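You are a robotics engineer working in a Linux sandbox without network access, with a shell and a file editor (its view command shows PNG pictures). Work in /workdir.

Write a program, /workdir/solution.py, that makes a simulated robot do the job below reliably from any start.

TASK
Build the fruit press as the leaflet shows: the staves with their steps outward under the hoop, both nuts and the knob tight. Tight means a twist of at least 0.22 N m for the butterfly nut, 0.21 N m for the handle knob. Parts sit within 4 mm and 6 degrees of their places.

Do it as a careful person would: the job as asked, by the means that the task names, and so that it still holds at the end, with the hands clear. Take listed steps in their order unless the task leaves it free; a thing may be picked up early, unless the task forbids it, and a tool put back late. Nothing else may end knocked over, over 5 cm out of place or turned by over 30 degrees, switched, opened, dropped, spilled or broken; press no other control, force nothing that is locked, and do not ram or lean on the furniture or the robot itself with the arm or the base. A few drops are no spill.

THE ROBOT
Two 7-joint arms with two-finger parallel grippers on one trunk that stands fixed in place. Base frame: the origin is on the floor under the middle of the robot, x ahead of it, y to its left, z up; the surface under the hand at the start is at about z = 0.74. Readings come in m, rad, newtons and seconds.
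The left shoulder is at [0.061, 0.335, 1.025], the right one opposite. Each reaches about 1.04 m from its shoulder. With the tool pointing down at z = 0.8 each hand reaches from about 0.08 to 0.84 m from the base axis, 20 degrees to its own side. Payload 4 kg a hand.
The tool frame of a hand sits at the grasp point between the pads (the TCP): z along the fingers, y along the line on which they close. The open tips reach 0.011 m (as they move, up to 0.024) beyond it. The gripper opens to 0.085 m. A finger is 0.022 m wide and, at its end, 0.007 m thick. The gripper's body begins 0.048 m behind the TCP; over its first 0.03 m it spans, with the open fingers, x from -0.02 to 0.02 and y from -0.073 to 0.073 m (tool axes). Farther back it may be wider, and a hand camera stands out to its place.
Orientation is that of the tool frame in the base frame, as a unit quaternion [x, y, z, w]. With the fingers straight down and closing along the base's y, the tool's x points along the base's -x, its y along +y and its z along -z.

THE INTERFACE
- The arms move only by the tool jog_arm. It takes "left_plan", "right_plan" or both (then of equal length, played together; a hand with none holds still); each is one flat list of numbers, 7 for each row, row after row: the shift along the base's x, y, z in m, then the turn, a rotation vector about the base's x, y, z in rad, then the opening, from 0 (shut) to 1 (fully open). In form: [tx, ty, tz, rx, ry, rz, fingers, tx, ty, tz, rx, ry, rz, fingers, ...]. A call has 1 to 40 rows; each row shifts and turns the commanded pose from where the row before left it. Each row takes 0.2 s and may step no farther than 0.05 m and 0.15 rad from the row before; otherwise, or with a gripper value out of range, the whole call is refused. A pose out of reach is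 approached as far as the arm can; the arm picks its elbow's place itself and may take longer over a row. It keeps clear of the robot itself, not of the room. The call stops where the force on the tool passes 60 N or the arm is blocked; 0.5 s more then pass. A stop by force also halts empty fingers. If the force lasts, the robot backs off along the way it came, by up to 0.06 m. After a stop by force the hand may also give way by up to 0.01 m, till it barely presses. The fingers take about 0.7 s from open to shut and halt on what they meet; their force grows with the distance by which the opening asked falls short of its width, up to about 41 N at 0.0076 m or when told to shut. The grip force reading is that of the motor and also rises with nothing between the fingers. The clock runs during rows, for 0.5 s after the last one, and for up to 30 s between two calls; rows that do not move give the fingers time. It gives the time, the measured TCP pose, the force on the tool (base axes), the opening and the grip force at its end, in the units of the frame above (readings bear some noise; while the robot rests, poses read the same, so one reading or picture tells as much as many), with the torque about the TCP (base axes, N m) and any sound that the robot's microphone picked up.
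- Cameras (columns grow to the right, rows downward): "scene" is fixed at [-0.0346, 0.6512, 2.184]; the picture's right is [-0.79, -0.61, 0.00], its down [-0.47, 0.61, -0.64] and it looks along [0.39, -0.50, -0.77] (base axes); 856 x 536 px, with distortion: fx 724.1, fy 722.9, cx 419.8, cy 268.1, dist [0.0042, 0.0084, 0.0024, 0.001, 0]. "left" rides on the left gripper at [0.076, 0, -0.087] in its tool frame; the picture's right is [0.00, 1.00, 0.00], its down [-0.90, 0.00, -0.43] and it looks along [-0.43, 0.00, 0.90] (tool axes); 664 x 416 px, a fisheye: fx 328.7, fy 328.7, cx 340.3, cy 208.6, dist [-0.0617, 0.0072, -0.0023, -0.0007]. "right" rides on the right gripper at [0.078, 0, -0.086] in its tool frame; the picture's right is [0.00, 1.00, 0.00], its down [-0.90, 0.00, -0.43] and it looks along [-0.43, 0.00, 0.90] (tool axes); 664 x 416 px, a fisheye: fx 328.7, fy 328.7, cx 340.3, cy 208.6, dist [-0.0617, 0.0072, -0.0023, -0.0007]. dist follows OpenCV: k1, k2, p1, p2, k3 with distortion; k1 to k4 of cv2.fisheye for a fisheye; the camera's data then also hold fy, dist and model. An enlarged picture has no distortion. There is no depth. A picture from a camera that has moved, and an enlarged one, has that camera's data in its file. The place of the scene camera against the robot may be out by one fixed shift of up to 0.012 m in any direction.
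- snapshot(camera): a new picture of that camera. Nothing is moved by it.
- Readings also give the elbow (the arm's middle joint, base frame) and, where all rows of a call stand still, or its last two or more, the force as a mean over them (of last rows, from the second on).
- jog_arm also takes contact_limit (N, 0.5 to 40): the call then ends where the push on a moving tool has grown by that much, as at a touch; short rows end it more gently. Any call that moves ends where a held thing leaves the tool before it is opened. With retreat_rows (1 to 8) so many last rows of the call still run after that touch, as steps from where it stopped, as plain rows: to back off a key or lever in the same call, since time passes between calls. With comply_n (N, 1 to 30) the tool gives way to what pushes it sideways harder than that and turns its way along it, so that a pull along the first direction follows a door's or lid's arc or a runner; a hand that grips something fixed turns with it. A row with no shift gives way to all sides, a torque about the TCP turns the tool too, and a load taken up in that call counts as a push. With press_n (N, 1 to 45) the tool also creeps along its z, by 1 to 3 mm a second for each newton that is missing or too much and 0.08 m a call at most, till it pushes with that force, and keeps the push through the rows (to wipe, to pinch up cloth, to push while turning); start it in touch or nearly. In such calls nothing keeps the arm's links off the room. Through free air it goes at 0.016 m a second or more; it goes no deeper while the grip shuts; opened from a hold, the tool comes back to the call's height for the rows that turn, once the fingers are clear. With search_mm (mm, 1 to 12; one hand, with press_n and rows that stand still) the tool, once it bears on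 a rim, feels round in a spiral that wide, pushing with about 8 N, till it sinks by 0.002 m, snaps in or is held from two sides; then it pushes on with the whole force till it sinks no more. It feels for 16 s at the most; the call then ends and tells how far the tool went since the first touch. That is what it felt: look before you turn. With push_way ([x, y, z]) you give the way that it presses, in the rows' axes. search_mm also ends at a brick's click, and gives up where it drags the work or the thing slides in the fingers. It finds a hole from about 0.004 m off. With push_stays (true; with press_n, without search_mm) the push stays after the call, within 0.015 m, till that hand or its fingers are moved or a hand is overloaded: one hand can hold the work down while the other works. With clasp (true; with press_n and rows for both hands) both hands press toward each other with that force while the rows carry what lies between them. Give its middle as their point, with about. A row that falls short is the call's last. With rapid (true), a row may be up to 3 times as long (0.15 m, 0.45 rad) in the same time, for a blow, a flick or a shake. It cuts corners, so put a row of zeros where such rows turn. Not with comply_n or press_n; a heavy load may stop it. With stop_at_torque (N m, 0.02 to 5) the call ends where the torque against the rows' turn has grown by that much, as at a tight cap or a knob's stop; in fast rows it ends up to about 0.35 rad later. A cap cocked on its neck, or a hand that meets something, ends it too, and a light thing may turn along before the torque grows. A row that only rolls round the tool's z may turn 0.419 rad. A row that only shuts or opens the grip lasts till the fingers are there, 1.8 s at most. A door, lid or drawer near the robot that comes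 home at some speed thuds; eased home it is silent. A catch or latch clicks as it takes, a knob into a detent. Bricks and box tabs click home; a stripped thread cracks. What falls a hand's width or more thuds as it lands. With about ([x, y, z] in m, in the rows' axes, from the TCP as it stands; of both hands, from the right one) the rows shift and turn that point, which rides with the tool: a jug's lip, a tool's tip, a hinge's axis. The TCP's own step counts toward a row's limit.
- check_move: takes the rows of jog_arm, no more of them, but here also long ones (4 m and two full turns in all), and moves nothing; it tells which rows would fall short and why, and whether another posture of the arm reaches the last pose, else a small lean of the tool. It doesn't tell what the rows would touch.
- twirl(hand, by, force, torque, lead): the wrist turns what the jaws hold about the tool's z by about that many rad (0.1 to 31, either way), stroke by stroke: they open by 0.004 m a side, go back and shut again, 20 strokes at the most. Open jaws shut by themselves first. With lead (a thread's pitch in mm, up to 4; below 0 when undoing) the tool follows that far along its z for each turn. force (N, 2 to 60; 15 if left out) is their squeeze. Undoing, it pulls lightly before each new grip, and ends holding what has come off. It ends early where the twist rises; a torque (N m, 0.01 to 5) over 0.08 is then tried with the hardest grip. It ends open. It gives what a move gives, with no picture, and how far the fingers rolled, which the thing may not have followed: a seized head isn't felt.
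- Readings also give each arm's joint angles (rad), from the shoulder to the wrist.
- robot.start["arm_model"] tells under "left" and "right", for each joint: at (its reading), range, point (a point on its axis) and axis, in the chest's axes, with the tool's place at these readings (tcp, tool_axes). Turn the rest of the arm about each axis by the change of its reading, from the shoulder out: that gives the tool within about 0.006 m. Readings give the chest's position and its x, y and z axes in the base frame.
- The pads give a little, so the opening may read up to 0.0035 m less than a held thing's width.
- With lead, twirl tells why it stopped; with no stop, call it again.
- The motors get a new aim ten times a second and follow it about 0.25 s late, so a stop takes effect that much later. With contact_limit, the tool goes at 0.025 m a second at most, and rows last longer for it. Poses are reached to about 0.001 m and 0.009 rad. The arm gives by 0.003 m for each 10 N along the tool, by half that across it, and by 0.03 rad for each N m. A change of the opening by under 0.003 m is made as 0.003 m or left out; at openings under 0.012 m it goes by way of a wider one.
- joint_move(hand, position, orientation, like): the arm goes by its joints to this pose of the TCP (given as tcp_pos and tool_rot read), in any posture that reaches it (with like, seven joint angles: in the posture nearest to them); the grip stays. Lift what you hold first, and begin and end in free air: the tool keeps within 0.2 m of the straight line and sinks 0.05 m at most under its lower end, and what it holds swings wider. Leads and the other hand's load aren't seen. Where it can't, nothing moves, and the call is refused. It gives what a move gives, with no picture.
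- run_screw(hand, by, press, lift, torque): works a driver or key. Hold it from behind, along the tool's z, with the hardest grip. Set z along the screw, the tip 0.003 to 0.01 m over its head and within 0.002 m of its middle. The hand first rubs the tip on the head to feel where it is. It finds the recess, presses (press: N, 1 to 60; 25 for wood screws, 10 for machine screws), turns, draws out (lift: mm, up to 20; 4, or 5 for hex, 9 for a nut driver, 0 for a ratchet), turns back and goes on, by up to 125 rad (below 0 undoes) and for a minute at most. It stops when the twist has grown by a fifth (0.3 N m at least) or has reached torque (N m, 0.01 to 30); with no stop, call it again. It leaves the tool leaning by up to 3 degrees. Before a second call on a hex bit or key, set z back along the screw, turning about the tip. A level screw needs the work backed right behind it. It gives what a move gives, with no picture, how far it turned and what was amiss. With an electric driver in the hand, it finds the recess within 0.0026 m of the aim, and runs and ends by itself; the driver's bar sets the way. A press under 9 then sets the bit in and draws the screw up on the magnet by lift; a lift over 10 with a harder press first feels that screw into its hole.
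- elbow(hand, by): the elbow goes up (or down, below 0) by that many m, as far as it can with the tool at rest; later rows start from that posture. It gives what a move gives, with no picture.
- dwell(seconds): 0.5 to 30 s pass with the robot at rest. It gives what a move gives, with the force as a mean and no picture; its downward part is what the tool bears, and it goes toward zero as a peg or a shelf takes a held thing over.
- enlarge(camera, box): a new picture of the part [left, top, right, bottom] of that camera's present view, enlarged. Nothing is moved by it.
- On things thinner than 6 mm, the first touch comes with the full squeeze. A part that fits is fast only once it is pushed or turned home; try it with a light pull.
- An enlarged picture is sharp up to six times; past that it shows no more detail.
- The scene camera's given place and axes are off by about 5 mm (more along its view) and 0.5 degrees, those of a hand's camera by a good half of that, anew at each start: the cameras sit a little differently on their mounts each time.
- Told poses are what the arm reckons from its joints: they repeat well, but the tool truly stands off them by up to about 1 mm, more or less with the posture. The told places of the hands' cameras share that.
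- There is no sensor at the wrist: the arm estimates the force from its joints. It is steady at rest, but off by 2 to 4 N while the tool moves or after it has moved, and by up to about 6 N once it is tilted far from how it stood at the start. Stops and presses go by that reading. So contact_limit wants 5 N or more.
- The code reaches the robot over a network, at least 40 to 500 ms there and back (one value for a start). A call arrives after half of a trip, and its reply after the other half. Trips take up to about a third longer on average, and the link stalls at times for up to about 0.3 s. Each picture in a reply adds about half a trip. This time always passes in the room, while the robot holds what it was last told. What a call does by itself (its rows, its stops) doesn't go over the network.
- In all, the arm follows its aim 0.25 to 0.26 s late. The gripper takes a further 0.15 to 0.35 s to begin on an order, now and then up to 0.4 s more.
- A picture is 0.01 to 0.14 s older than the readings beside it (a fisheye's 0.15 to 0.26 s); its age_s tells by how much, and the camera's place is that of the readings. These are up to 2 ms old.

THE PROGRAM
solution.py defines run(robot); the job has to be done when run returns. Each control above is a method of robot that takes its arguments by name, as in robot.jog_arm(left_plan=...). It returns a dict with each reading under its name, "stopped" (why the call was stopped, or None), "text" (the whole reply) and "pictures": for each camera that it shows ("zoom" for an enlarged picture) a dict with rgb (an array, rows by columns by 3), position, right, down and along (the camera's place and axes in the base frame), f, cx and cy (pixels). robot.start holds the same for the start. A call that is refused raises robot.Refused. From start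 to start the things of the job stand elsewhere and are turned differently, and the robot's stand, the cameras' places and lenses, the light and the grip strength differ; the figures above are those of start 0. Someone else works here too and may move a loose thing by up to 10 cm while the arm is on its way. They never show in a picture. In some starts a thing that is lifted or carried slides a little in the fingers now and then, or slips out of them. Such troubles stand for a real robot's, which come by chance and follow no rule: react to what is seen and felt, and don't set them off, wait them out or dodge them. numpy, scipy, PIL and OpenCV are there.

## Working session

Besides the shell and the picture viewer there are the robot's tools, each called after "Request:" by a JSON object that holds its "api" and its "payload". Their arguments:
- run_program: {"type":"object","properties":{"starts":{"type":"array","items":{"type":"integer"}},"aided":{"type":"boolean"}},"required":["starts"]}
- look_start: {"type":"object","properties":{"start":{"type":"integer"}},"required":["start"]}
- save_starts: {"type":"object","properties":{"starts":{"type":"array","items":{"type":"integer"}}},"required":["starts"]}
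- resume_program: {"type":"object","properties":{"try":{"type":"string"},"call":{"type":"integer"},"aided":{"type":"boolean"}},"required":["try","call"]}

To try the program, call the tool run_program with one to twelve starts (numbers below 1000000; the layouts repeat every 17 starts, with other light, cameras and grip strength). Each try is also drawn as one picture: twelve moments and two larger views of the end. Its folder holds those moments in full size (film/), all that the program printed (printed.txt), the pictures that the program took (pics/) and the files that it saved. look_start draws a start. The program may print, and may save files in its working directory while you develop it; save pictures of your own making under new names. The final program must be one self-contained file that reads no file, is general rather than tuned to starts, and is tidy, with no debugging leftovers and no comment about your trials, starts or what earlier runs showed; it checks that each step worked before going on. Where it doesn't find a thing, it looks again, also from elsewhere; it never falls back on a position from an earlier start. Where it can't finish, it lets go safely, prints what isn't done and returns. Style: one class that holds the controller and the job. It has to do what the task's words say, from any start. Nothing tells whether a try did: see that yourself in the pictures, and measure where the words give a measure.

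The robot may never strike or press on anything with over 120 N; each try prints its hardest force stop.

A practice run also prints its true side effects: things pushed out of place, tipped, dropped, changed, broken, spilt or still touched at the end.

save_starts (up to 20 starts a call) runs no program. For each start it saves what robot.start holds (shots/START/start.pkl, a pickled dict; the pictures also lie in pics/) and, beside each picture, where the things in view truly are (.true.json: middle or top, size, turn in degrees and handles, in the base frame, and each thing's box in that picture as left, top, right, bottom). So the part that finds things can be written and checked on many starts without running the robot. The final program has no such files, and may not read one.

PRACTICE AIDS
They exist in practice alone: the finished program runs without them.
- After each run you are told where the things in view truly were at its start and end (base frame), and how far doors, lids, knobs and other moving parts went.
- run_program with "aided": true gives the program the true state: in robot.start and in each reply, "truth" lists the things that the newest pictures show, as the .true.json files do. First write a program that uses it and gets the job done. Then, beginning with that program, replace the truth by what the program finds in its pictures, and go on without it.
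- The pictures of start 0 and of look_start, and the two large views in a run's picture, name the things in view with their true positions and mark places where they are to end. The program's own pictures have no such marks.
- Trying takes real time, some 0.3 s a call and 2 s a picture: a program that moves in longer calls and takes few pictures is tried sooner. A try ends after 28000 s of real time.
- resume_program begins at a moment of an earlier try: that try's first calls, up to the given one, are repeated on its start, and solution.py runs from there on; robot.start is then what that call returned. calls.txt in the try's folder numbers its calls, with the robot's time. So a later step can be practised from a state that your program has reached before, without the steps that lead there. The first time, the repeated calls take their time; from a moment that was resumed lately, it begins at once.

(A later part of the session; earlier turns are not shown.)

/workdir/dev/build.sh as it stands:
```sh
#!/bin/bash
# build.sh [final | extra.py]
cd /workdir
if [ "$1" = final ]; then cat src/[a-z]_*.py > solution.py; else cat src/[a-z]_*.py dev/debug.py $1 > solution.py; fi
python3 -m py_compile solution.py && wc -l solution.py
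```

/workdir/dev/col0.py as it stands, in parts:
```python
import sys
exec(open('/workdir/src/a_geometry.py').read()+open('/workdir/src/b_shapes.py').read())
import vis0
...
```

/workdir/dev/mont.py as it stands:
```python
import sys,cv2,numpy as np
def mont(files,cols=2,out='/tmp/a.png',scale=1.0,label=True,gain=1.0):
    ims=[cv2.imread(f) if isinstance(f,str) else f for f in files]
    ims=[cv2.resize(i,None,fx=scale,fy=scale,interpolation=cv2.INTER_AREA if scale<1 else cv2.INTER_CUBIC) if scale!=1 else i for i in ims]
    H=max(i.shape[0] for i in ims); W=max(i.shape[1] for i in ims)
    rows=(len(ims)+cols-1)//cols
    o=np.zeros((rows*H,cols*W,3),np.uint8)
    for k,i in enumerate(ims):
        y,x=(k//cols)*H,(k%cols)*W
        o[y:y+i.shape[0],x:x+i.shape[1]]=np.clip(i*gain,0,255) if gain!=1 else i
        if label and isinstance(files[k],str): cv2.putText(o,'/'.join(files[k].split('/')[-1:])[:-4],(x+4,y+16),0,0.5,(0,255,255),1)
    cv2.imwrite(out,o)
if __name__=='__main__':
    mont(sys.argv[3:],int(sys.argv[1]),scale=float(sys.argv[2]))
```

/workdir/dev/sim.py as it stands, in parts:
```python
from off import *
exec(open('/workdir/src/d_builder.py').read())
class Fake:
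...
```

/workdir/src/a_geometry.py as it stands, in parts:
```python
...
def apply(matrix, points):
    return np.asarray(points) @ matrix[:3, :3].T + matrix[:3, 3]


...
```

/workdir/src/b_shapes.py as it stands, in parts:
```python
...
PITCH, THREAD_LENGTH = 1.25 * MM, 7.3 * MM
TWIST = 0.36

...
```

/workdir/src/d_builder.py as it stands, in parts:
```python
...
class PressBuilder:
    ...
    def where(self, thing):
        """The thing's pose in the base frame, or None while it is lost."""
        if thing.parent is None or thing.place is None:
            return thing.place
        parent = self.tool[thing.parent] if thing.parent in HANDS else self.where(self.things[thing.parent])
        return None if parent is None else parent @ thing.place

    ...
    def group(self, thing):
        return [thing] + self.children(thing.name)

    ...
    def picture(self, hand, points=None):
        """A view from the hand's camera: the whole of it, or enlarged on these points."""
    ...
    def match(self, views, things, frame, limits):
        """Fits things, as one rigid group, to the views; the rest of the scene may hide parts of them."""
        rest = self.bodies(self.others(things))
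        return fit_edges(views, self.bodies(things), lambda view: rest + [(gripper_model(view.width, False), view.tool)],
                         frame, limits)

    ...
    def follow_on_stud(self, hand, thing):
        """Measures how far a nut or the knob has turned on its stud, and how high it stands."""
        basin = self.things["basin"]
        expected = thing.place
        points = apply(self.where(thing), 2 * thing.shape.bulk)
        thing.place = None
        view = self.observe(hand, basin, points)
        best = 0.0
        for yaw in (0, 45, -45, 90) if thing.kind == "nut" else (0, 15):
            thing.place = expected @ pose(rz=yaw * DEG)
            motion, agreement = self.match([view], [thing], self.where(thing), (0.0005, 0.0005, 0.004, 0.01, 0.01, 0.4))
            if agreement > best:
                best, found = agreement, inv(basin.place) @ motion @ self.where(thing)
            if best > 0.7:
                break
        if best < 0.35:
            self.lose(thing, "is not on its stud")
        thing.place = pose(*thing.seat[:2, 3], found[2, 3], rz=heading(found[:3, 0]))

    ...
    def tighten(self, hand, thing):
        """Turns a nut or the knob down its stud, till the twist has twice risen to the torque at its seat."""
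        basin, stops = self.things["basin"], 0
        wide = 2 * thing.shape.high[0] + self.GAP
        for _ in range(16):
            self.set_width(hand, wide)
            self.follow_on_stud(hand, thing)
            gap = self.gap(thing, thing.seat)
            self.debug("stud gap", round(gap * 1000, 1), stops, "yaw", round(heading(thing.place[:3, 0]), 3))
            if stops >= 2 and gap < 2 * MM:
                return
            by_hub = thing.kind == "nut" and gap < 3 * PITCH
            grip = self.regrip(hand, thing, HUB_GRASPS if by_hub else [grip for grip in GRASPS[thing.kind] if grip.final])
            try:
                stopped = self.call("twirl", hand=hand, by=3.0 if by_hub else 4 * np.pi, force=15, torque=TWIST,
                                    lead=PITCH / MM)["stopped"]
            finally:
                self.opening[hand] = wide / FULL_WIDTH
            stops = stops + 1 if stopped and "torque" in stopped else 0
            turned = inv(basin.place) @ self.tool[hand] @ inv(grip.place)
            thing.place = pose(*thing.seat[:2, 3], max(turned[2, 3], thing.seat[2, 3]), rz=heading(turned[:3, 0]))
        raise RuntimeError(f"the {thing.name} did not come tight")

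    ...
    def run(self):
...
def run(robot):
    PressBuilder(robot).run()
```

```bash
cd /workdir; cut -c1-260 runs/020_start16/log.txt; cat runs/020_start16/printed.txt
```

```text
#1 t549 jog_a r n1  [0.4268, -0.1478, 0.9416] F [0.1, -1.0, 0.6] w 0.05 q7 -0.342 el 1.41 
#2 t550 jog_a r n1  [0.4268, -0.1478, 0.9415] F [0.2, -1.0, 0.6] w 0.056 q7 -0.342 el 1.41 
    v1 fit basin+13 ag 0.62 n 456 d [ 0.1  0.1 -0.3 -0.1 -0.2 -4.3]
    v1 fit nut 2+0 ag 0.86 n 347 d [-0.   0.1  0.5 -0.2  0.2  8.4]
    stud gap 7.8 0 yaw 0.532
#4 t553 jog_a r n3  [0.4268, -0.1478, 0.9416] F [0.1, -1.1, 0.5] w 0.056 q7 -0.342 el 1.41 
#5 t554 jog_a r n1  [0.4268, -0.1478, 0.9416] F [0.1, -1.1, 0.8] w 0.038 q7 -0.342 el 1.41 
#6 t608 twirl r n0 {'by': 12.566370614359172, 'force': 15, 'torque': 0.36, 'lead': 1.25} [0.4272, -0.1485, 0.9393] F [-1.0, 1.3, 0.7] w 0.0568 q7 -2.697 el 1.39 
      TEXT fingers rolled: 12.566 | strokes: 5
#7 t609 jog_a r n1  [0.4272, -0.1485, 0.9394] F [-1.1, 1.4, 0.7] w 0.0568 q7 -2.697 el 1.39 
    v2 fit basin+13 ag 0.53 n 1174 d [ 0.5 -1.3 -0.3 -0.8 -0.6  2.6]
    v2 fit nut 2+0 ag 0.80 n 347 d [-0.   0.  -0.3  0.4 -0.1 14.2]
    stud gap 5.3 0 yaw -2.591
#9 t617 jog_a r n28  [0.427, -0.1483, 0.9386] F [0.5, -1.5, -0.5] w 0.0568 q7 0.063 el 1.42 
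#10 t618 jog_a r n1  [0.4269, -0.1481, 0.9387] F [0.4, -0.7, -0.5] w 0.038 q7 0.061 el 1.42 
#11 t671 twirl r n0 {'by': 12.566370614359172, 'force': 15, 'torque': 0.36, 'lead': 1.25} [0.4274, -0.1483, 0.9369] F [-1.3, -0.1, -1.7] w 0.0572 q7 -2.698 el 1.39 
      TEXT fingers rolled: 12.566 | strokes: 5
#12 t672 jog_a r n1  [0.4274, -0.1483, 0.9369] F [-1.4, -0.1, -1.7] w 0.0572 q7 -2.698 el 1.39 
    v3 fit basin+13 ag 0.55 n 1136 d [-0.1  0.  -0.4 -0.9 -0.7 -0.4]
    v3 fit nut 2+0 ag 0.79 n 330 d [ 0.1 -0.  -0.5 -0.5  0.3 -8.4]
    stud gap 2.8 0 yaw 0.538
#14 t682 jog_a r n39  [0.4278, -0.1483, 0.9319] F [1.3, -0.1, 0.1] w 0.0568 q7 1.459 el 1.42 
#15 t684 jog_a r n1  [0.428, -0.1482, 0.9322] F [2.0, 1.2, 0.4] w 0.0164 q7 1.459 el 1.42 
#16 t693 twirl r n0 {'by': 3.0, 'force': 15, 'torque': 0.36, 'lead': 1.25} [0.4272, -0.147, 0.9318] F [-0.3, -1.6, 2.2] w 0.0256 q7 -1.342 el 1.42 
      TEXT fingers rolled: 3.002 | strokes: 2
#17 t695 jog_a r n1  [0.4272, -0.147, 0.9318] F [-0.4, -1.6, 2.2] w 0.0556 q7 -1.342 el 1.42 
    v4 fit basin+13 ag 0.51 n 1066 d [ 0.1  0.7  0.3 -0.6 -0.2 -1.1]
    v4 fit nut 2+0 ag 0.82 n 281 d [-0.  -0.  -0.8  0.4 -0.3 24.5]
    stud gap 2.1 0 yaw -2.435
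#19 t702 jog_a r n28  [0.4273, -0.1473, 0.9316] F [1.0, -1.7, 0.8] w 0.0556 q7 1.497 el 1.41 
#20 t704 jog_a r n1  [0.4272, -0.1474, 0.9318] F [-0.3, -2.7, 1.1] w 0.0164 q7 1.497 el 1.41 
#21 t714 twirl r n0 {'by': 3.0, 'force': 15, 'torque': 0.36, 'lead': 1.25} [0.428, -0.1478, 0.9311] F [-0.1, 0.1, 1.0] w 0.0256 q7 -1.225 el 1.42 
      TEXT fingers rolled: 3.002 | strokes: 2
#22 t715 jog_a r n1  [0.428, -0.1478, 0.9311] F [0.0, 0.0, 1.0] w 0.0556 q7 -1.225 el 1.42 
    v5 fit basin+13 ag 0.46 n 763 d [ -0.2  -1.1  -0.2   0.4   0.1 -16.1]
    v5 fit nut 2+0 ag 0.84 n 278 d [ 0.  -0.1  0.1  0.4  0.3 15. ]
    stud gap 1.5 0 yaw 0.865
#24 t723 jog_a r n28  [0.4275, -0.1483, 0.9299] F [-0.5, -0.6, 1.1] w 0.0556 q7 1.58 el 1.41 
#25 t725 jog_a r n1  [0.4277, -0.148, 0.93] F [0.7, 0.9, 1.2] w 0.0168 q7 1.58 el 1.41 
#26 t734 twirl r n0 {'by': 3.0, 'force': 15, 'torque': 0.36, 'lead': 1.25} [0.4275, -0.1473, 0.9296] F [0.0, 1.1, 2.2] w 0.0256 q7 -1.105 el 1.42 
      TEXT fingers rolled: 3.002 | strokes: 2
#27 t736 jog_a r n1  [0.4275, -0.1473, 0.9296] F [0.1, 1.1, 2.2] w 0.0556 q7 -1.105 el 1.42 
    v6 fit basin+13 ag 0.51 n 672 d [-0.3 -0.1 -0.1  0.1  0.3 -2.5]
    v6 fit nut 2+0 ag 0.84 n 278 d [-0.   0.1  0.6 -0.6 -0.3  4.4]
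    stud gap 1.0 0 yaw -2.128
#29 t743 jog_a r n28  [0.4276, -0.1478, 0.9299] F [-0.8, -1.1, 0.2] w 0.0556 q7 1.693 el 1.41 
#30 t745 jog_a r n1  [0.4276, -0.1473, 0.9296] F [-0.2, -0.4, 0.7] w 0.0168 q7 1.691 el 1.41 
#31 t755 twirl r n0 {'by': 3.0, 'force': 15, 'torque': 0.36, 'lead': 1.25} [0.428, -0.1476, 0.9293] F [-1.5, -0.6, 0.5] w 0.0256 q7 -0.974 el 1.42 
      TEXT fingers rolled: 3.002 | strokes: 2
#32 t756 jog_a r n1  [0.428, -0.1476, 0.9293] F [-1.4, -0.6, 0.5] w 0.0556 q7 -0.974 el 1.42 
    v7 fit basin+13 ag 0.50 n 538 d [-0.2 -0.3  0.   0.   0.1  0.9]
    v7 fit nut 2+0 ag 0.81 n 276 d [ 0.  -0.2  0.6  1.3  0.3  4.9]
    stud gap 0.6 0 yaw 1.165
#34 t764 jog_a r n28  [0.4271, -0.1481, 0.9292] F [-1.0, -0.6, 0.5] w 0.0556 q7 1.812 el 1.4 
#35 t766 jog_a r n1  [0.4274, -0.1477, 0.9292] F [1.1, 0.3, 0.8] w 0.0168 q7 1.812 el 1.4 
#36 t780 twirl r n0 {'by': 3.0, 'force': 15, 'torque': 0.36, 'lead': 1.25} [0.4276, -0.1473, 0.9305] F [0.0, 0.1, -0.4] w 0.0256 q7 0.438 el 1.42 STOP t at the wrist rose to the torque asked for
      TEXT fingers rolled: 1.309 | strokes: 3 | stopped: the twist at the wrist rose to the torque asked for
#37 t782 jog_a r n1  [0.4276, -0.1473, 0.9305] F [0.0, 0.1, -0.4] w 0.0556 q7 0.438 el 1.42 
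    v8 fit basin+13 ag 0.74 n 172 d [-0.1  0.  -0.2  0.  -0.1  1.3]
    v8 fit nut 2+0 ag 0.57 n 307 d [  0.    0.1  -0.4  -0.2   0.4 250.1]
    v8 fit nut 2+0 ag 0.86 n 331 d [   0.     0.1   -0.5    0.1    0.1 -333.3]
    stud gap 0.5 1 yaw 0.044
#39 t785 jog_a r n8  [0.428, -0.1481, 0.9299] F [-0.6, 0.3, -0.9] w 0.0556 q7 0.841 el 1.41 
#40 t787 jog_a r n1  [0.4277, -0.1481, 0.9299] F [-1.4, 0.2, -0.4] w 0.0164 q7 0.841 el 1.41 
#41 t800 twirl r n0 {'by': 3.0, 'force': 15, 'torque': 0.36, 'lead': 1.25} [0.4279, -0.1478, 0.931] F [-1.4, 1.5, -0.4] w 0.0256 q7 0.384 el 1.42 STOP t at the wrist rose to the torque asked for
      TEXT fingers rolled: 0.367 | strokes: 2 | stopped: the twist at the wrist rose to the torque asked for
#42 t801 jog_a r n1  [0.4279, -0.1478, 0.931] F [-1.4, 1.5, -0.4] w 0.0556 q7 0.384 el 1.42 
    v9 fit basin+13 ag 0.72 n 172 d [-0.   0.1 -0.2 -0.  -0.1 -0.1]
    v9 fit nut 2+0 ag 0.62 n 303 d [  0.    0.1  -1.4  -0.    0.4 262.7]
    v9 fit nut 2+0 ag 0.86 n 342 d [   0.     0.    -1.3    0.2   -0.2 -323.3]
    stud gap 0.4 2 yaw -0.006
#44 t805 jog_a r n8  [0.4275, -0.1483, 0.9295] F [0.1, -2.0, -0.7] w 0.0556 q7 0.791 el 1.41 
#45 t807 jog_a r n1  [0.4276, -0.1483, 0.9296] F [1.6, -1.8, -0.9] w 0.0164 q7 0.791 el 1.41 
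#46 t819 twirl r n0 {'by': 1.5, 'force': 15, 'torque': 0.45, 'lead': 1.25} [0.4277, -0.148, 0.9305] F [-1.4, -0.1, -0.4] w 0.0252 q7 0.347 el 1.42 STOP t at the wrist rose to the torque asked for
      TEXT fingers rolled: 0.384 | strokes: 2 | stopped: the twist at the wrist rose to the torque asked for
#47 t821 jog_a r n1  [0.4277, -0.148, 0.9304] F [-1.5, -0.1, -0.3] w 0.056 q7 0.347 el 1.42 
    v10 fit basin+13 ag 0.72 n 178 d [ 0.1 -0.  -0.4  0.  -0.1  0.7]
    v10 fit nut 2+0 ag 0.53 n 305 d [  0.    0.   -0.8   0.2   0.4 271.2]
    v10 fit nut 2+0 ag 0.86 n 351 d [  -0.    -0.    -0.8    0.2   -0.3 -293.3]
    yaw -0.02247052262209195 0.0005501593191917786
#49 t824 jog_a r n8  [0.4277, -0.1478, 0.9299] F [-0.7, 0.0, -1.9] w 0.056 q7 0.782 el 1.41 
#50 t826 jog_a r n1  [0.4279, -0.1478, 0.9299] F [0.9, 0.2, -1.9] w 0.0164 q7 0.782 el 1.41 
#51 t839 twirl r n0 {'by': 1.5, 'force': 15, 'torque': 0.55, 'lead': 1.25} [0.4278, -0.1474, 0.9309] F [0.7, -1.8, -0.9] w 0.0252 q7 0.318 el 1.42 STOP t at the wrist rose to the torque asked for
      TEXT fingers rolled: 0.367 | strokes: 2 | stopped: the twist at the wrist rose to the torque asked for
#52 t841 jog_a r n1  [0.4278, -0.1474, 0.9308] F [0.7, -1.8, -0.8] w 0.0564 q7 0.318 el 1.42 
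    v11 fit basin+13 ag 0.70 n 177 d [-0.1  0.3 -0.3  0.  -0.1 -0.2]
    v11 fit nut 2+0 ag 0.61 n 303 d [  0.    0.   -1.5   0.1   0.4 301.9]
    v11 fit nut 2+0 ag 0.86 n 351 d [   0.     0.    -1.5    0.3    0.  -283.6]
    yaw -0.03137641080402391 0.00036952429478331883
#54 t844 jog_a r n8  [0.4274, -0.1484, 0.9291] F [-0.5, 0.9, 0.1] w 0.0564 q7 0.77 el 1.41 
#55 t846 jog_a r n1  [0.4274, -0.1484, 0.9293] F [-1.1, 1.5, -0.1] w 0.0164 q7 0.77 el 1.41 
#56 t860 twirl r n0 {'by': 1.5, 'force': 15, 'torque': 0.7, 'lead': 1.25} [0.4277, -0.1486, 0.9307] F [0.0, -0.3, -2.4] w 0.0256 q7 0.281 el 1.42 STOP t at the wrist rose to the torque asked for
      TEXT fingers rolled: 0.995 | strokes: 2 | stopped: the twist at the wrist rose to the torque asked for
#57 t862 jog_a r n1  [0.4277, -0.1486, 0.9307] F [0.0, -0.3, -2.3] w 0.0556 q7 0.281 el 1.42 
    v12 fit basin+13 ag 0.72 n 187 d [ 0.2 -0.3 -0.5 -0.  -0.1  0.5]
    v12 fit nut 2+0 ag 0.57 n 310 d [  0.   -0.   -1.2   0.2   0.4 304.9]
    v12 fit nut 2+0 ag 0.85 n 352 d [  -0.    -0.    -1.1    0.4   -0.2 -267.6]
    yaw -0.07061634096237122 0.0004979280607990688
#59 t865 jog_a r n8  [0.4277, -0.1484, 0.9292] F [0.0, -0.8, 0.0] w 0.0556 q7 0.737 el 1.41 
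#60 t867 jog_a r n1  [0.4277, -0.1483, 0.9293] F [0.0, -0.9, -0.1] w 0.0164 q7 0.737 el 1.41 
#61 t881 twirl r n0 {'by': 1.5, 'force': 15, 'torque': 0.9, 'lead': 1.25} [0.4278, -0.1475, 0.9308] F [-0.3, -0.8, -0.8] w 0.0256 q7 0.187 el 1.42 STOP t at the wrist rose to the torque asked for
      TEXT fingers rolled: 0.995 | strokes: 2 | stopped: the twist at the wrist rose to the torque asked for
#62 t883 jog_a r n1  [0.4278, -0.1475, 0.9307] F [-0.3, -0.7, -0.8] w 0.0556 q7 0.188 el 1.42 
    v13 fit basin+13 ag 0.76 n 194 d [-0.1  0.3 -0.5 -0.1 -0.1  1.2]
    v13 fit nut 2+0 ag 0.52 n 316 d [  0.   -0.   -1.5   0.2   0.3 367.6]
    v13 fit nut 2+0 ag 0.84 n 349 d [  -0.    -0.1   -1.5    0.3    0.2 -199.2]
    yaw -0.10671978740073294 0.00041238668572718407
#64 t885 jog_a r n5  [0.4277, -0.1481, 0.9709] F [1.0, -0.4, -4.8] w 0.0556 q7 0.202 el 1.42 
    v14 fit basin+13 ag 0.89 n 489 d [-0.2  0.1 -0.6  0.1 -0.3  0.9]
    v14 fit nut 2+0 ag 0.93 n 366 d [-0.1  0.1 -0.4 -0.2 -0.8  1.4]
real 689 {'jog_arm': 118.1, 'enlarge': 17.2, 'twirl': 548.4}
```

```bash
cd /workdir && python3 dev/mont.py 3 0.8 runs/020_start16/o001.jpg runs/020_start16/o002.jpg runs/020_start16/o005.jpg runs/020_start16/o008.jpg runs/020_start16/o013.jpg runs/020_start16/o014.jpg
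```

```text
(no output)
```

View /tmp/a.png

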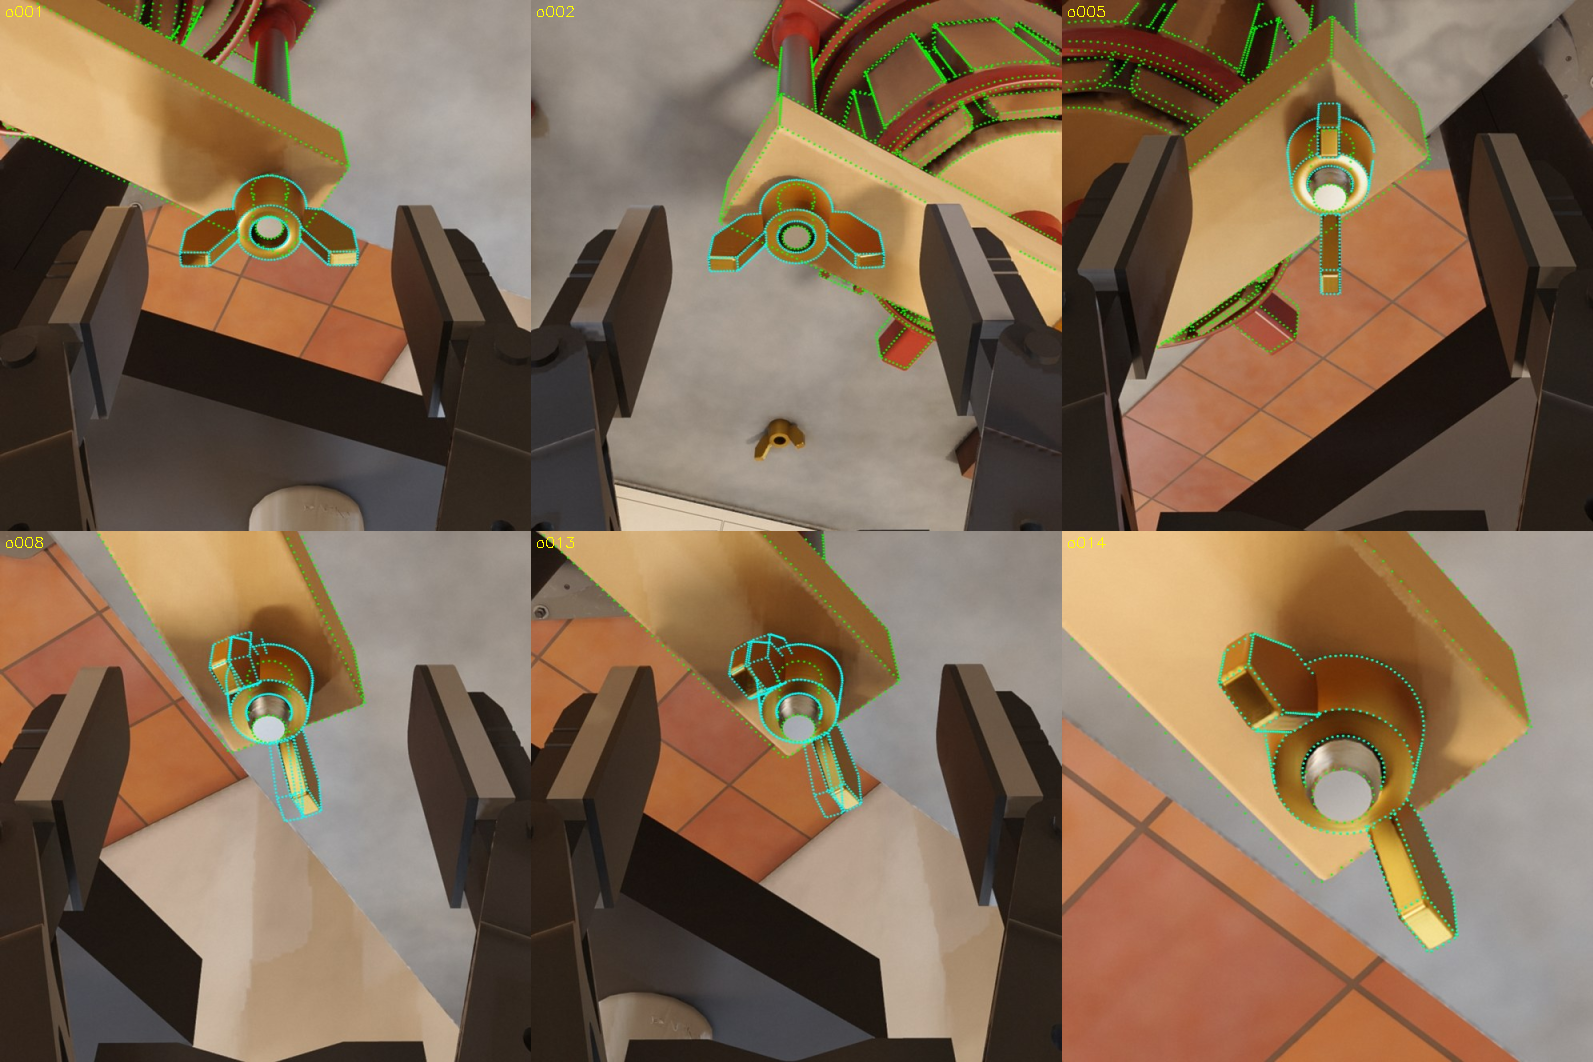

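```bash
cd /workdir && python3 - <<'EOF'
p='src/d_builder.py'; s=open(p).read()
a=s.index('        expected = thing.place\n'); b=s.index('            thing.place = expected @')
s=s[:a]+'''        view = self.picture(hand, apply(self.where(thing), 2 * thing.shape.bulk))
        frame = [part for part in self.group(basin) if part is not thing]
        basin.place = self.match([view], frame, basin.place, (0.003, 0.003, 0.001, 0.002, 0.002, 0.02))[0] @ basin.place
        expected, best = thing.place, 0.0
        for yaw in (0, 30, -30, 60, -60, 90) if thing.kind == "nut" else (0, 15):
'''+s[b:]
s=s.replace("if best > 0.7:","if best > 0.75:").replace("by=3.0 if","by=3.1 if")
open(p,'w').write(s)
p='src/b_shapes.py'; s=open(p).read()
s=s.replace("TWIST = 0.36","TWIST = 0.45")
open(p,'w').write(s)
EOF
cat > dev/skip.py <<'EOF'
def MAIN(b):
    b.tighten = lambda hand, thing: None
    b.run()
EOF
dev/build.sh dev/skip.py
```

```text
1396 solution.py
```

Request:
{"api": "run_program", "payload": {"starts": [17,25,30]}}

```text
start 17: the program ran to its end; ended at 686 s after 404 calls; force stops 0; side effects: none; picture: runs/021_start17/film.png
truly, at the start (base frame, m): press basin middle [0.688, -0.178, 0.829], turned 15.0 degrees; stave middle [0.64, 0.198, 0.796], turned 92.0 degrees; stave middle [0.641, 0.162, 0.796], turned 92.0 degrees; stave middle [0.643, 0.126, 0.796], turned 92.0 degrees; stave middle [0.644, 0.09, 0.796], turned 92.0 degrees; stave middle [0.645, 0.054, 0.796], turned 92.0 degrees; stave middle [0.759, 0.131, 0.796], turned 68.0 degrees; stave middle [0.746, 0.097, 0.796], turned 68.0 degrees; stave middle [0.732, 0.064, 0.796], turned 68.0 degrees; stave middle [0.719, 0.031, 0.796], turned 68.0 degrees; stave middle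 [0.705, -0.003, 0.796], turned 68.0 degrees; hoop middle [0.491, 0.076, 0.748], turned 110.0 degrees; press beam middle [0.738, -0.487, 0.796], turned 110.0 degrees; press handle middle [0.547, -0.416, 0.746], turned 138.0 degrees; butterfly nut middle [0.503, -0.245, 0.75], turned -18.0 degrees; butterfly nut middle [0.604, -0.573, 0.75], turned -132.0 degrees
truly, at the end (base frame, m): press basin middle [0.518, -0.098, 0.829], turned 19.0 degrees; stave middle [0.457, -0.085, 0.8], turned 91.0 degrees; stave middle [0.468, -0.118, 0.8], turned 128.0 degrees; stave middle [0.497, -0.137, 0.8], turned 164.0 degrees; stave middle [0.531, -0.136, 0.8], turned -161.0 degrees; stave middle [0.568, -0.083, 0.8], turned -89.0 degrees; stave middle [0.528, -0.031, 0.8], turned -17.0 degrees; stave middle [0.556, -0.05, 0.8], turned -52.0 degrees; stave middle [0.494, -0.031, 0.8], turned 19.0 degrees; stave middle [0.467, -0.052, 0.8], turned 55.0 degrees; hoop middle [0.513, -0.084, 0.837], turned -160.0 degrees; press beam middle [0.513, -0.083, 0.896], turned 19.0 degrees; press handle middle [0.513, -0.083, 0.935], turned -160.0 degrees; butterfly nut middle [0.42, -0.116, 0.92], turned 34.0 degrees; butterfly nut middle [0.605, -0.051, 0.92], turned -56.0 degrees; handle knob middle [0.513, -0.083, 0.959], turned -71.0 degrees
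Setback: the nut 2 is not where it was.
The press is built.

start 25: the program ran to its end; ended at 754 s after 387 calls; force stops 0; side effects: none; picture: runs/021_start25/film.png
truly, at the start (base frame, m): press basin middle [0.534, -0.129, 0.829], turned -180.0 degrees; stave middle [0.555, 0.18, 0.796], turned 87.0 degrees; stave middle [0.553, 0.144, 0.796], turned 87.0 degrees; stave middle [0.551, 0.108, 0.796], turned 87.0 degrees; stave middle [0.549, 0.072, 0.796], turned 87.0 degrees; stave middle [0.547, 0.036, 0.796], turned 87.0 degrees; stave middle [0.685, 0.168, 0.796], turned 72.0 degrees; stave middle [0.674, 0.134, 0.796], turned 72.0 degrees; stave middle [0.663, 0.1, 0.796], turned 72.0 degrees; stave middle [0.652, 0.065, 0.796], turned 72.0 degrees; stave middle [0.641, 0.031, 0.796], turned 72.0 degrees; hoop middle [0.433, 0.127, 0.748], turned -14.0 degrees; press beam middle [0.626, -0.428, 0.796], turned 71.0 degrees; press handle middle [0.423, -0.305, 0.746], turned -28.0 degrees; butterfly nut middle [0.385, -0.421, 0.75], turned 175.0 degrees; butterfly nut middle [0.483, -0.405, 0.75], turned 86.0 degrees
truly, at the end (base frame, m): press basin middle [0.492, -0.092, 0.829], turned -176.0 degrees; stave middle [0.523, -0.06, 0.8], turned -33.0 degrees; stave middle [0.528, -0.15, 0.8], turned -140.0 degrees; stave middle [0.489, -0.052, 0.8], turned 4.0 degrees; stave middle [0.457, -0.064, 0.8], turned 40.0 degrees; stave middle [0.547, -0.121, 0.8], turned -105.0 degrees; stave middle [0.463, -0.154, 0.8], turned 148.0 degrees; stave middle [0.441, -0.128, 0.8], turned 112.0 degrees; stave middle [0.496, -0.162, 0.8], turned -176.0 degrees; stave middle [0.439, -0.093, 0.8], turned 76.0 degrees; stave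 middle [0.544, -0.086, 0.8], turned -68.0 degrees; hoop middle [0.493, -0.106, 0.837], turned 4.0 degrees; press beam middle [0.493, -0.106, 0.896], turned 4.0 degrees; press handle middle [0.493, -0.106, 0.935], turned 4.0 degrees; butterfly nut middle [0.591, -0.101, 0.92], turned -71.0 degrees; butterfly nut middle [0.395, -0.114, 0.92], turned 124.0 degrees
Setback: the hoop is not where it was.
The press is built.

start 30: the program ran to its end; ended at 636 s after 377 calls; force stops 0; side effects: none; picture: runs/021_start30/film.png
truly, at the start (base frame, m): press basin middle [0.656, 0.001, 0.829], turned 8.0 degrees; stave middle [0.69, 0.355, 0.796], turned 73.0 degrees; stave middle [0.68, 0.321, 0.796], turned 73.0 degrees; stave middle [0.669, 0.286, 0.796], turned 73.0 degrees; stave middle [0.659, 0.252, 0.796], turned 73.0 degrees; stave middle [0.649, 0.217, 0.796], turned 73.0 degrees; stave middle [0.753, 0.318, 0.796], turned 88.0 degrees; stave middle [0.752, 0.282, 0.796], turned 88.0 degrees; stave middle [0.75, 0.246, 0.796], turned 88.0 degrees; stave middle [0.748, 0.21, 0.796], turned 88.0 degrees; stave middle [0.747, 0.174, 0.796], turned 88.0 degrees; hoop middle [0.524, 0.303, 0.748], turned -160.0 degrees; press beam middle [0.779, -0.317, 0.796], turned 104.0 degrees; press handle middle [0.477, -0.103, 0.746], turned -113.0 degrees; butterfly nut middle [0.485, 0.034, 0.75], turned 124.0 degrees; butterfly nut middle [0.664, -0.193, 0.75], turned 22.0 degrees
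truly, at the end (base frame, m): press basin middle [0.555, -0.048, 0.829], turned 1.0 degrees; stave middle [0.522, -0.079, 0.8], turned 145.0 degrees; stave middle [0.502, -0.05, 0.8], turned 109.0 degrees; stave middle [0.555, -0.088, 0.8], turned -179.0 degrees; stave middle [0.588, -0.077, 0.8], turned -144.0 degrees; stave middle [0.607, -0.049, 0.8], turned -108.0 degrees; stave middle [0.521, 0.012, 0.8], turned 37.0 degrees; stave middle [0.501, -0.016, 0.8], turned 73.0 degrees; stave middle [0.607, -0.015, 0.8], turned -71.0 degrees; stave middle [0.554, 0.023, 0.8], turned 1.0 degrees; stave middle [0.587, 0.012, 0.8], turned -35.0 degrees; hoop middle [0.554, -0.032, 0.837], turned -179.0 degrees; press beam middle [0.554, -0.033, 0.896], turned 1.0 degrees; press handle middle [0.554, -0.033, 0.935], turned -180.0 degrees; butterfly nut middle [0.652, -0.031, 0.92], turned 121.0 degrees; butterfly nut middle [0.456, -0.034, 0.92], turned 121.0 degrees
The press is built.
```

```bash
cd /workdir; cat > dev/rep.sh <<'EOF'
#!/bin/bash
# compact report of runs
for d in /workdir/runs/$1_*; do echo "== $d $(tail -1 $d/log.txt)"; grep -E "SETBACK|Traceback|Error|TEXT|STOP" $d/log.txt | grep -v "limit was asked" | grep -v "fingers rolled: [0-9.]* | strokes: [0-9]*$" | cut -c1-200 | head -${2:-20}; grep -E "^    gap" $d/log.txt | awk '{printf "%s%s ", substr($2,1,1), $NF} END {print ""}'
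python3 - $d <<'PY'
import sys,re,collections
m=collections.defaultdict(list)
for l in open(sys.argv[1]+'/log.txt'):
    x=re.match(r'    v(\d+) fit (\w+)[ \d]*\+(\d+) ag ([\d.]+)',l)
    if x: m[x[2]].append((float(x[4]),int(x[1])))
print(' '.join(f"{k}:{sorted(v)[0][0]}(v{sorted(v)[0][1]})/{sorted(v)[len(v)//2][0]}" for k,v in m.items()))
PY
done
EOF
chmod +x dev/rep.sh; dev/rep.sh 021
```

```text
== /workdir/runs/021_start17 real 974 {'jog_arm': 786.7, 'enlarge': 115.2, 'snapshot': 14.0}
    SETBACK the nut 2 is not where it was
s0.7 s1.0 s0.8 s0.5 s1.5 s1.9 s1.5 s1.1 s1.8 s1.2 h0.7 b-0.6 n7.5 n7.6 h0.4 k7.3 
hoop:0.47(v81)/0.6 basin:0.47(v102)/0.76 rack:0.85(v34)/0.91 stave:0.27(v43)/0.75 beam:0.81(v87)/0.88 nut:0.0(v92)/0.87 handle:0.74(v114)/0.83 knob:0.87(v117)/0.91
== /workdir/runs/021_start25 real 1052 {'jog_arm': 845.9, 'enlarge': 128.6, 'snapshot': 15.0}
    SETBACK the hoop is not where it was
s0.6 s0.2 s1.0 s0.7 s1.1 s0.8 s1.3 s1.0 s0.8 s1.9 h1.6 b-1.3 n6.3 n6.5 h-0.2 k7.4 
basin:0.56(v84)/0.76 rack:0.77(v59)/0.94 stave:0.37(v58)/0.68 hoop:0.03(v71)/0.6 beam:0.8(v85)/0.83 nut:0.8(v94)/0.88 handle:0.78(v111)/0.84 knob:0.78(v114)/0.89
== /workdir/runs/021_start30 real 916 {'jog_arm': 745.9, 'enlarge': 106.1, 'snapshot': 7.8}
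s0.9 s0.3 s0.7 s0.2 s0.8 s0.5 s0.5 s0.7 s0.6 s0.6 h1.9 b-0.7 n7.1 n7.0 h0.4 k7.7 
handle:0.82(v104)/0.86 nut:0.79(v21)/0.89 basin:0.61(v83)/0.77 rack:0.77(v74)/0.91 stave:0.35(v38)/0.7 hoop:0.39(v81)/0.58 beam:0.78(v84)/0.87 knob:0.89(v108)/0.93
```

View /workdir/runs/021_start17/film.png

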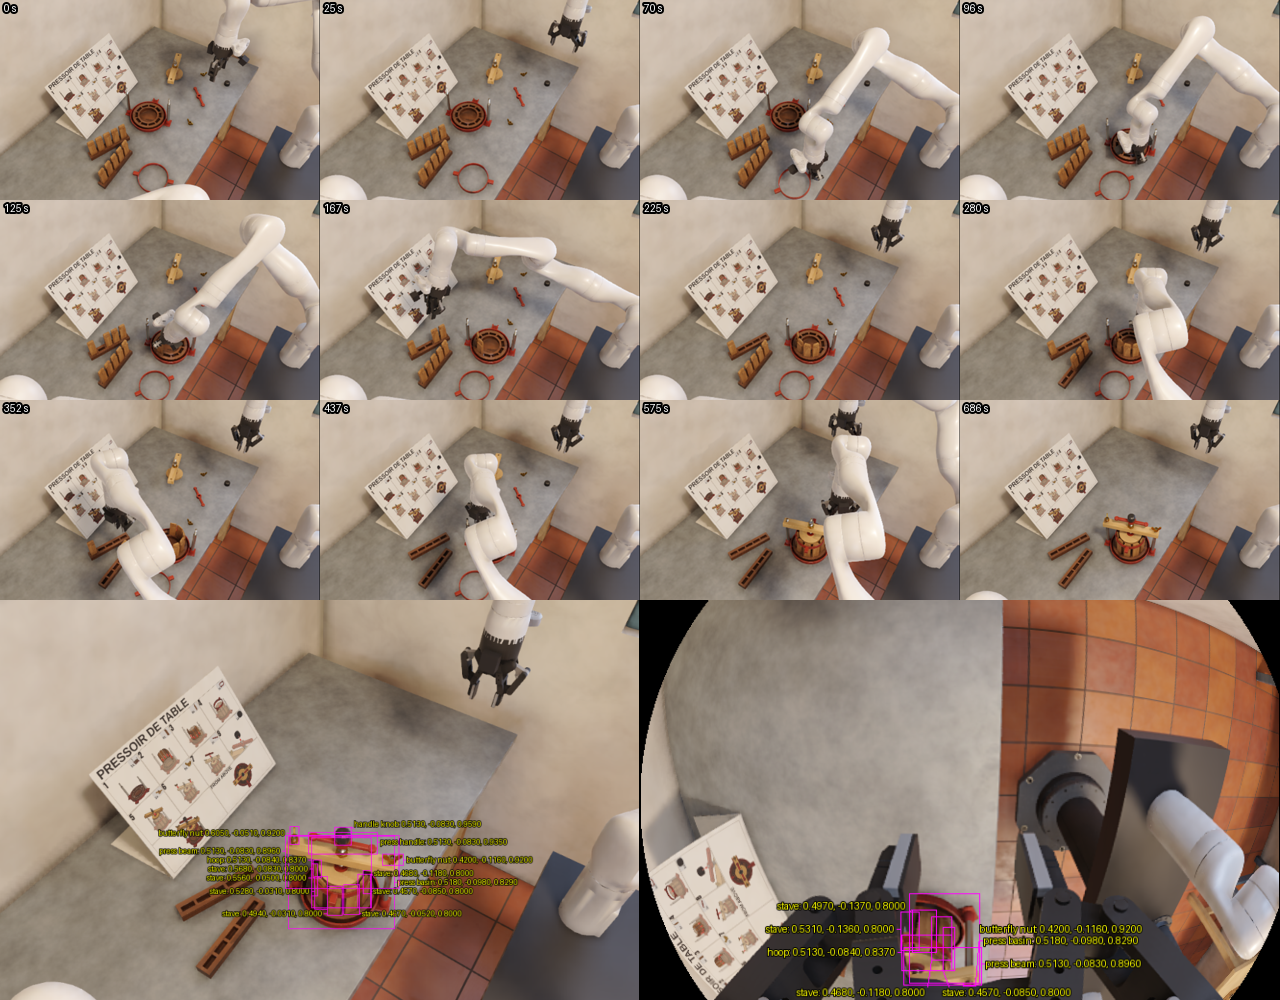

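```bash
cd /workdir && grep -E "fit hoop" runs/021_start30/log.txt; grep -E "v10[0-3] fit" runs/021_start17/log.txt; d=runs/021_start30; python3 dev/mont.py 3 0.9 $d/o077.jpg $d/o078.jpg $d/o079.jpg $d/o081.jpg $d/o082.jpg runs/021_start17/o102.jpg
```

```text
    v78 fit hoop+0 ag 0.76 n 615 d [ 1.2  0.1 -0.2  0.1  0.  -1.6]
    v79 fit hoop+0 ag 0.61 n 488 d [-0.9  0.3 -0.3  0.1  0.2 -0.7]
    v80 fit hoop+0 ag 0.58 n 445 d [ 0.3 -0.4 -0.3  0.1  0.1 -9.3]
    v81 fit hoop+0 ag 0.39 n 418 d [-0.2  0.1 -0.3 -0.5  1.9  1.7]
    v81 fit hoop+0 ag 0.53 n 413 d [ 1.1  0.  -0.5 -0.4  2.5  0.6]
    v82 fit hoop+0 ag 0.49 n 413 d [-0.   0.  -0.1 -0.1  0.8  1.1]
    v82 fit hoop+0 ag 0.52 n 413 d [ 0.   0.1 -0.3 -0.1 -0.3  1.4]
    v83 fit hoop+0 ag 0.60 n 318 d [ 0.2 -0.2  0.3 -0.4  0.   4. ]
    v100 fit nut 2+0 ag 0.95 n 352 d [ 0.1  0.  -0.4 -0.1 -0.  -1.5]
    v101 fit nut 2+0 ag 0.90 n 350 d [-0.5 -0.5 -0.6 -0.1 -0.   8. ]
    v102 fit basin+12 ag 0.47 n 352 d [-0.3 -0.6 -0.1  0.1  0.4  1.5]
    v102 fit nut 2+0 ag 0.81 n 349 d [-0.4  0.1 -0.1 -0.6 -5.9  0.8]
    v102 fit nut 2+0 ag 0.81 n 348 d [-0.8  0.1  0.6 -0.8 -1.5  1.2]
    v103 fit basin+12 ag 0.54 n 388 d [-0.2  0.5 -0.6  0.3 -0.1 -2.6]
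    v103 fit nut 2+0 ag 0.79 n 349 d [-0.1  0.   0.1 -0.4 -0.1  0.8]
    v103 fit nut 2+0 ag 0.85 n 348 d [-0.6  0.   0.8 -0.5  3.9  0.9]
```

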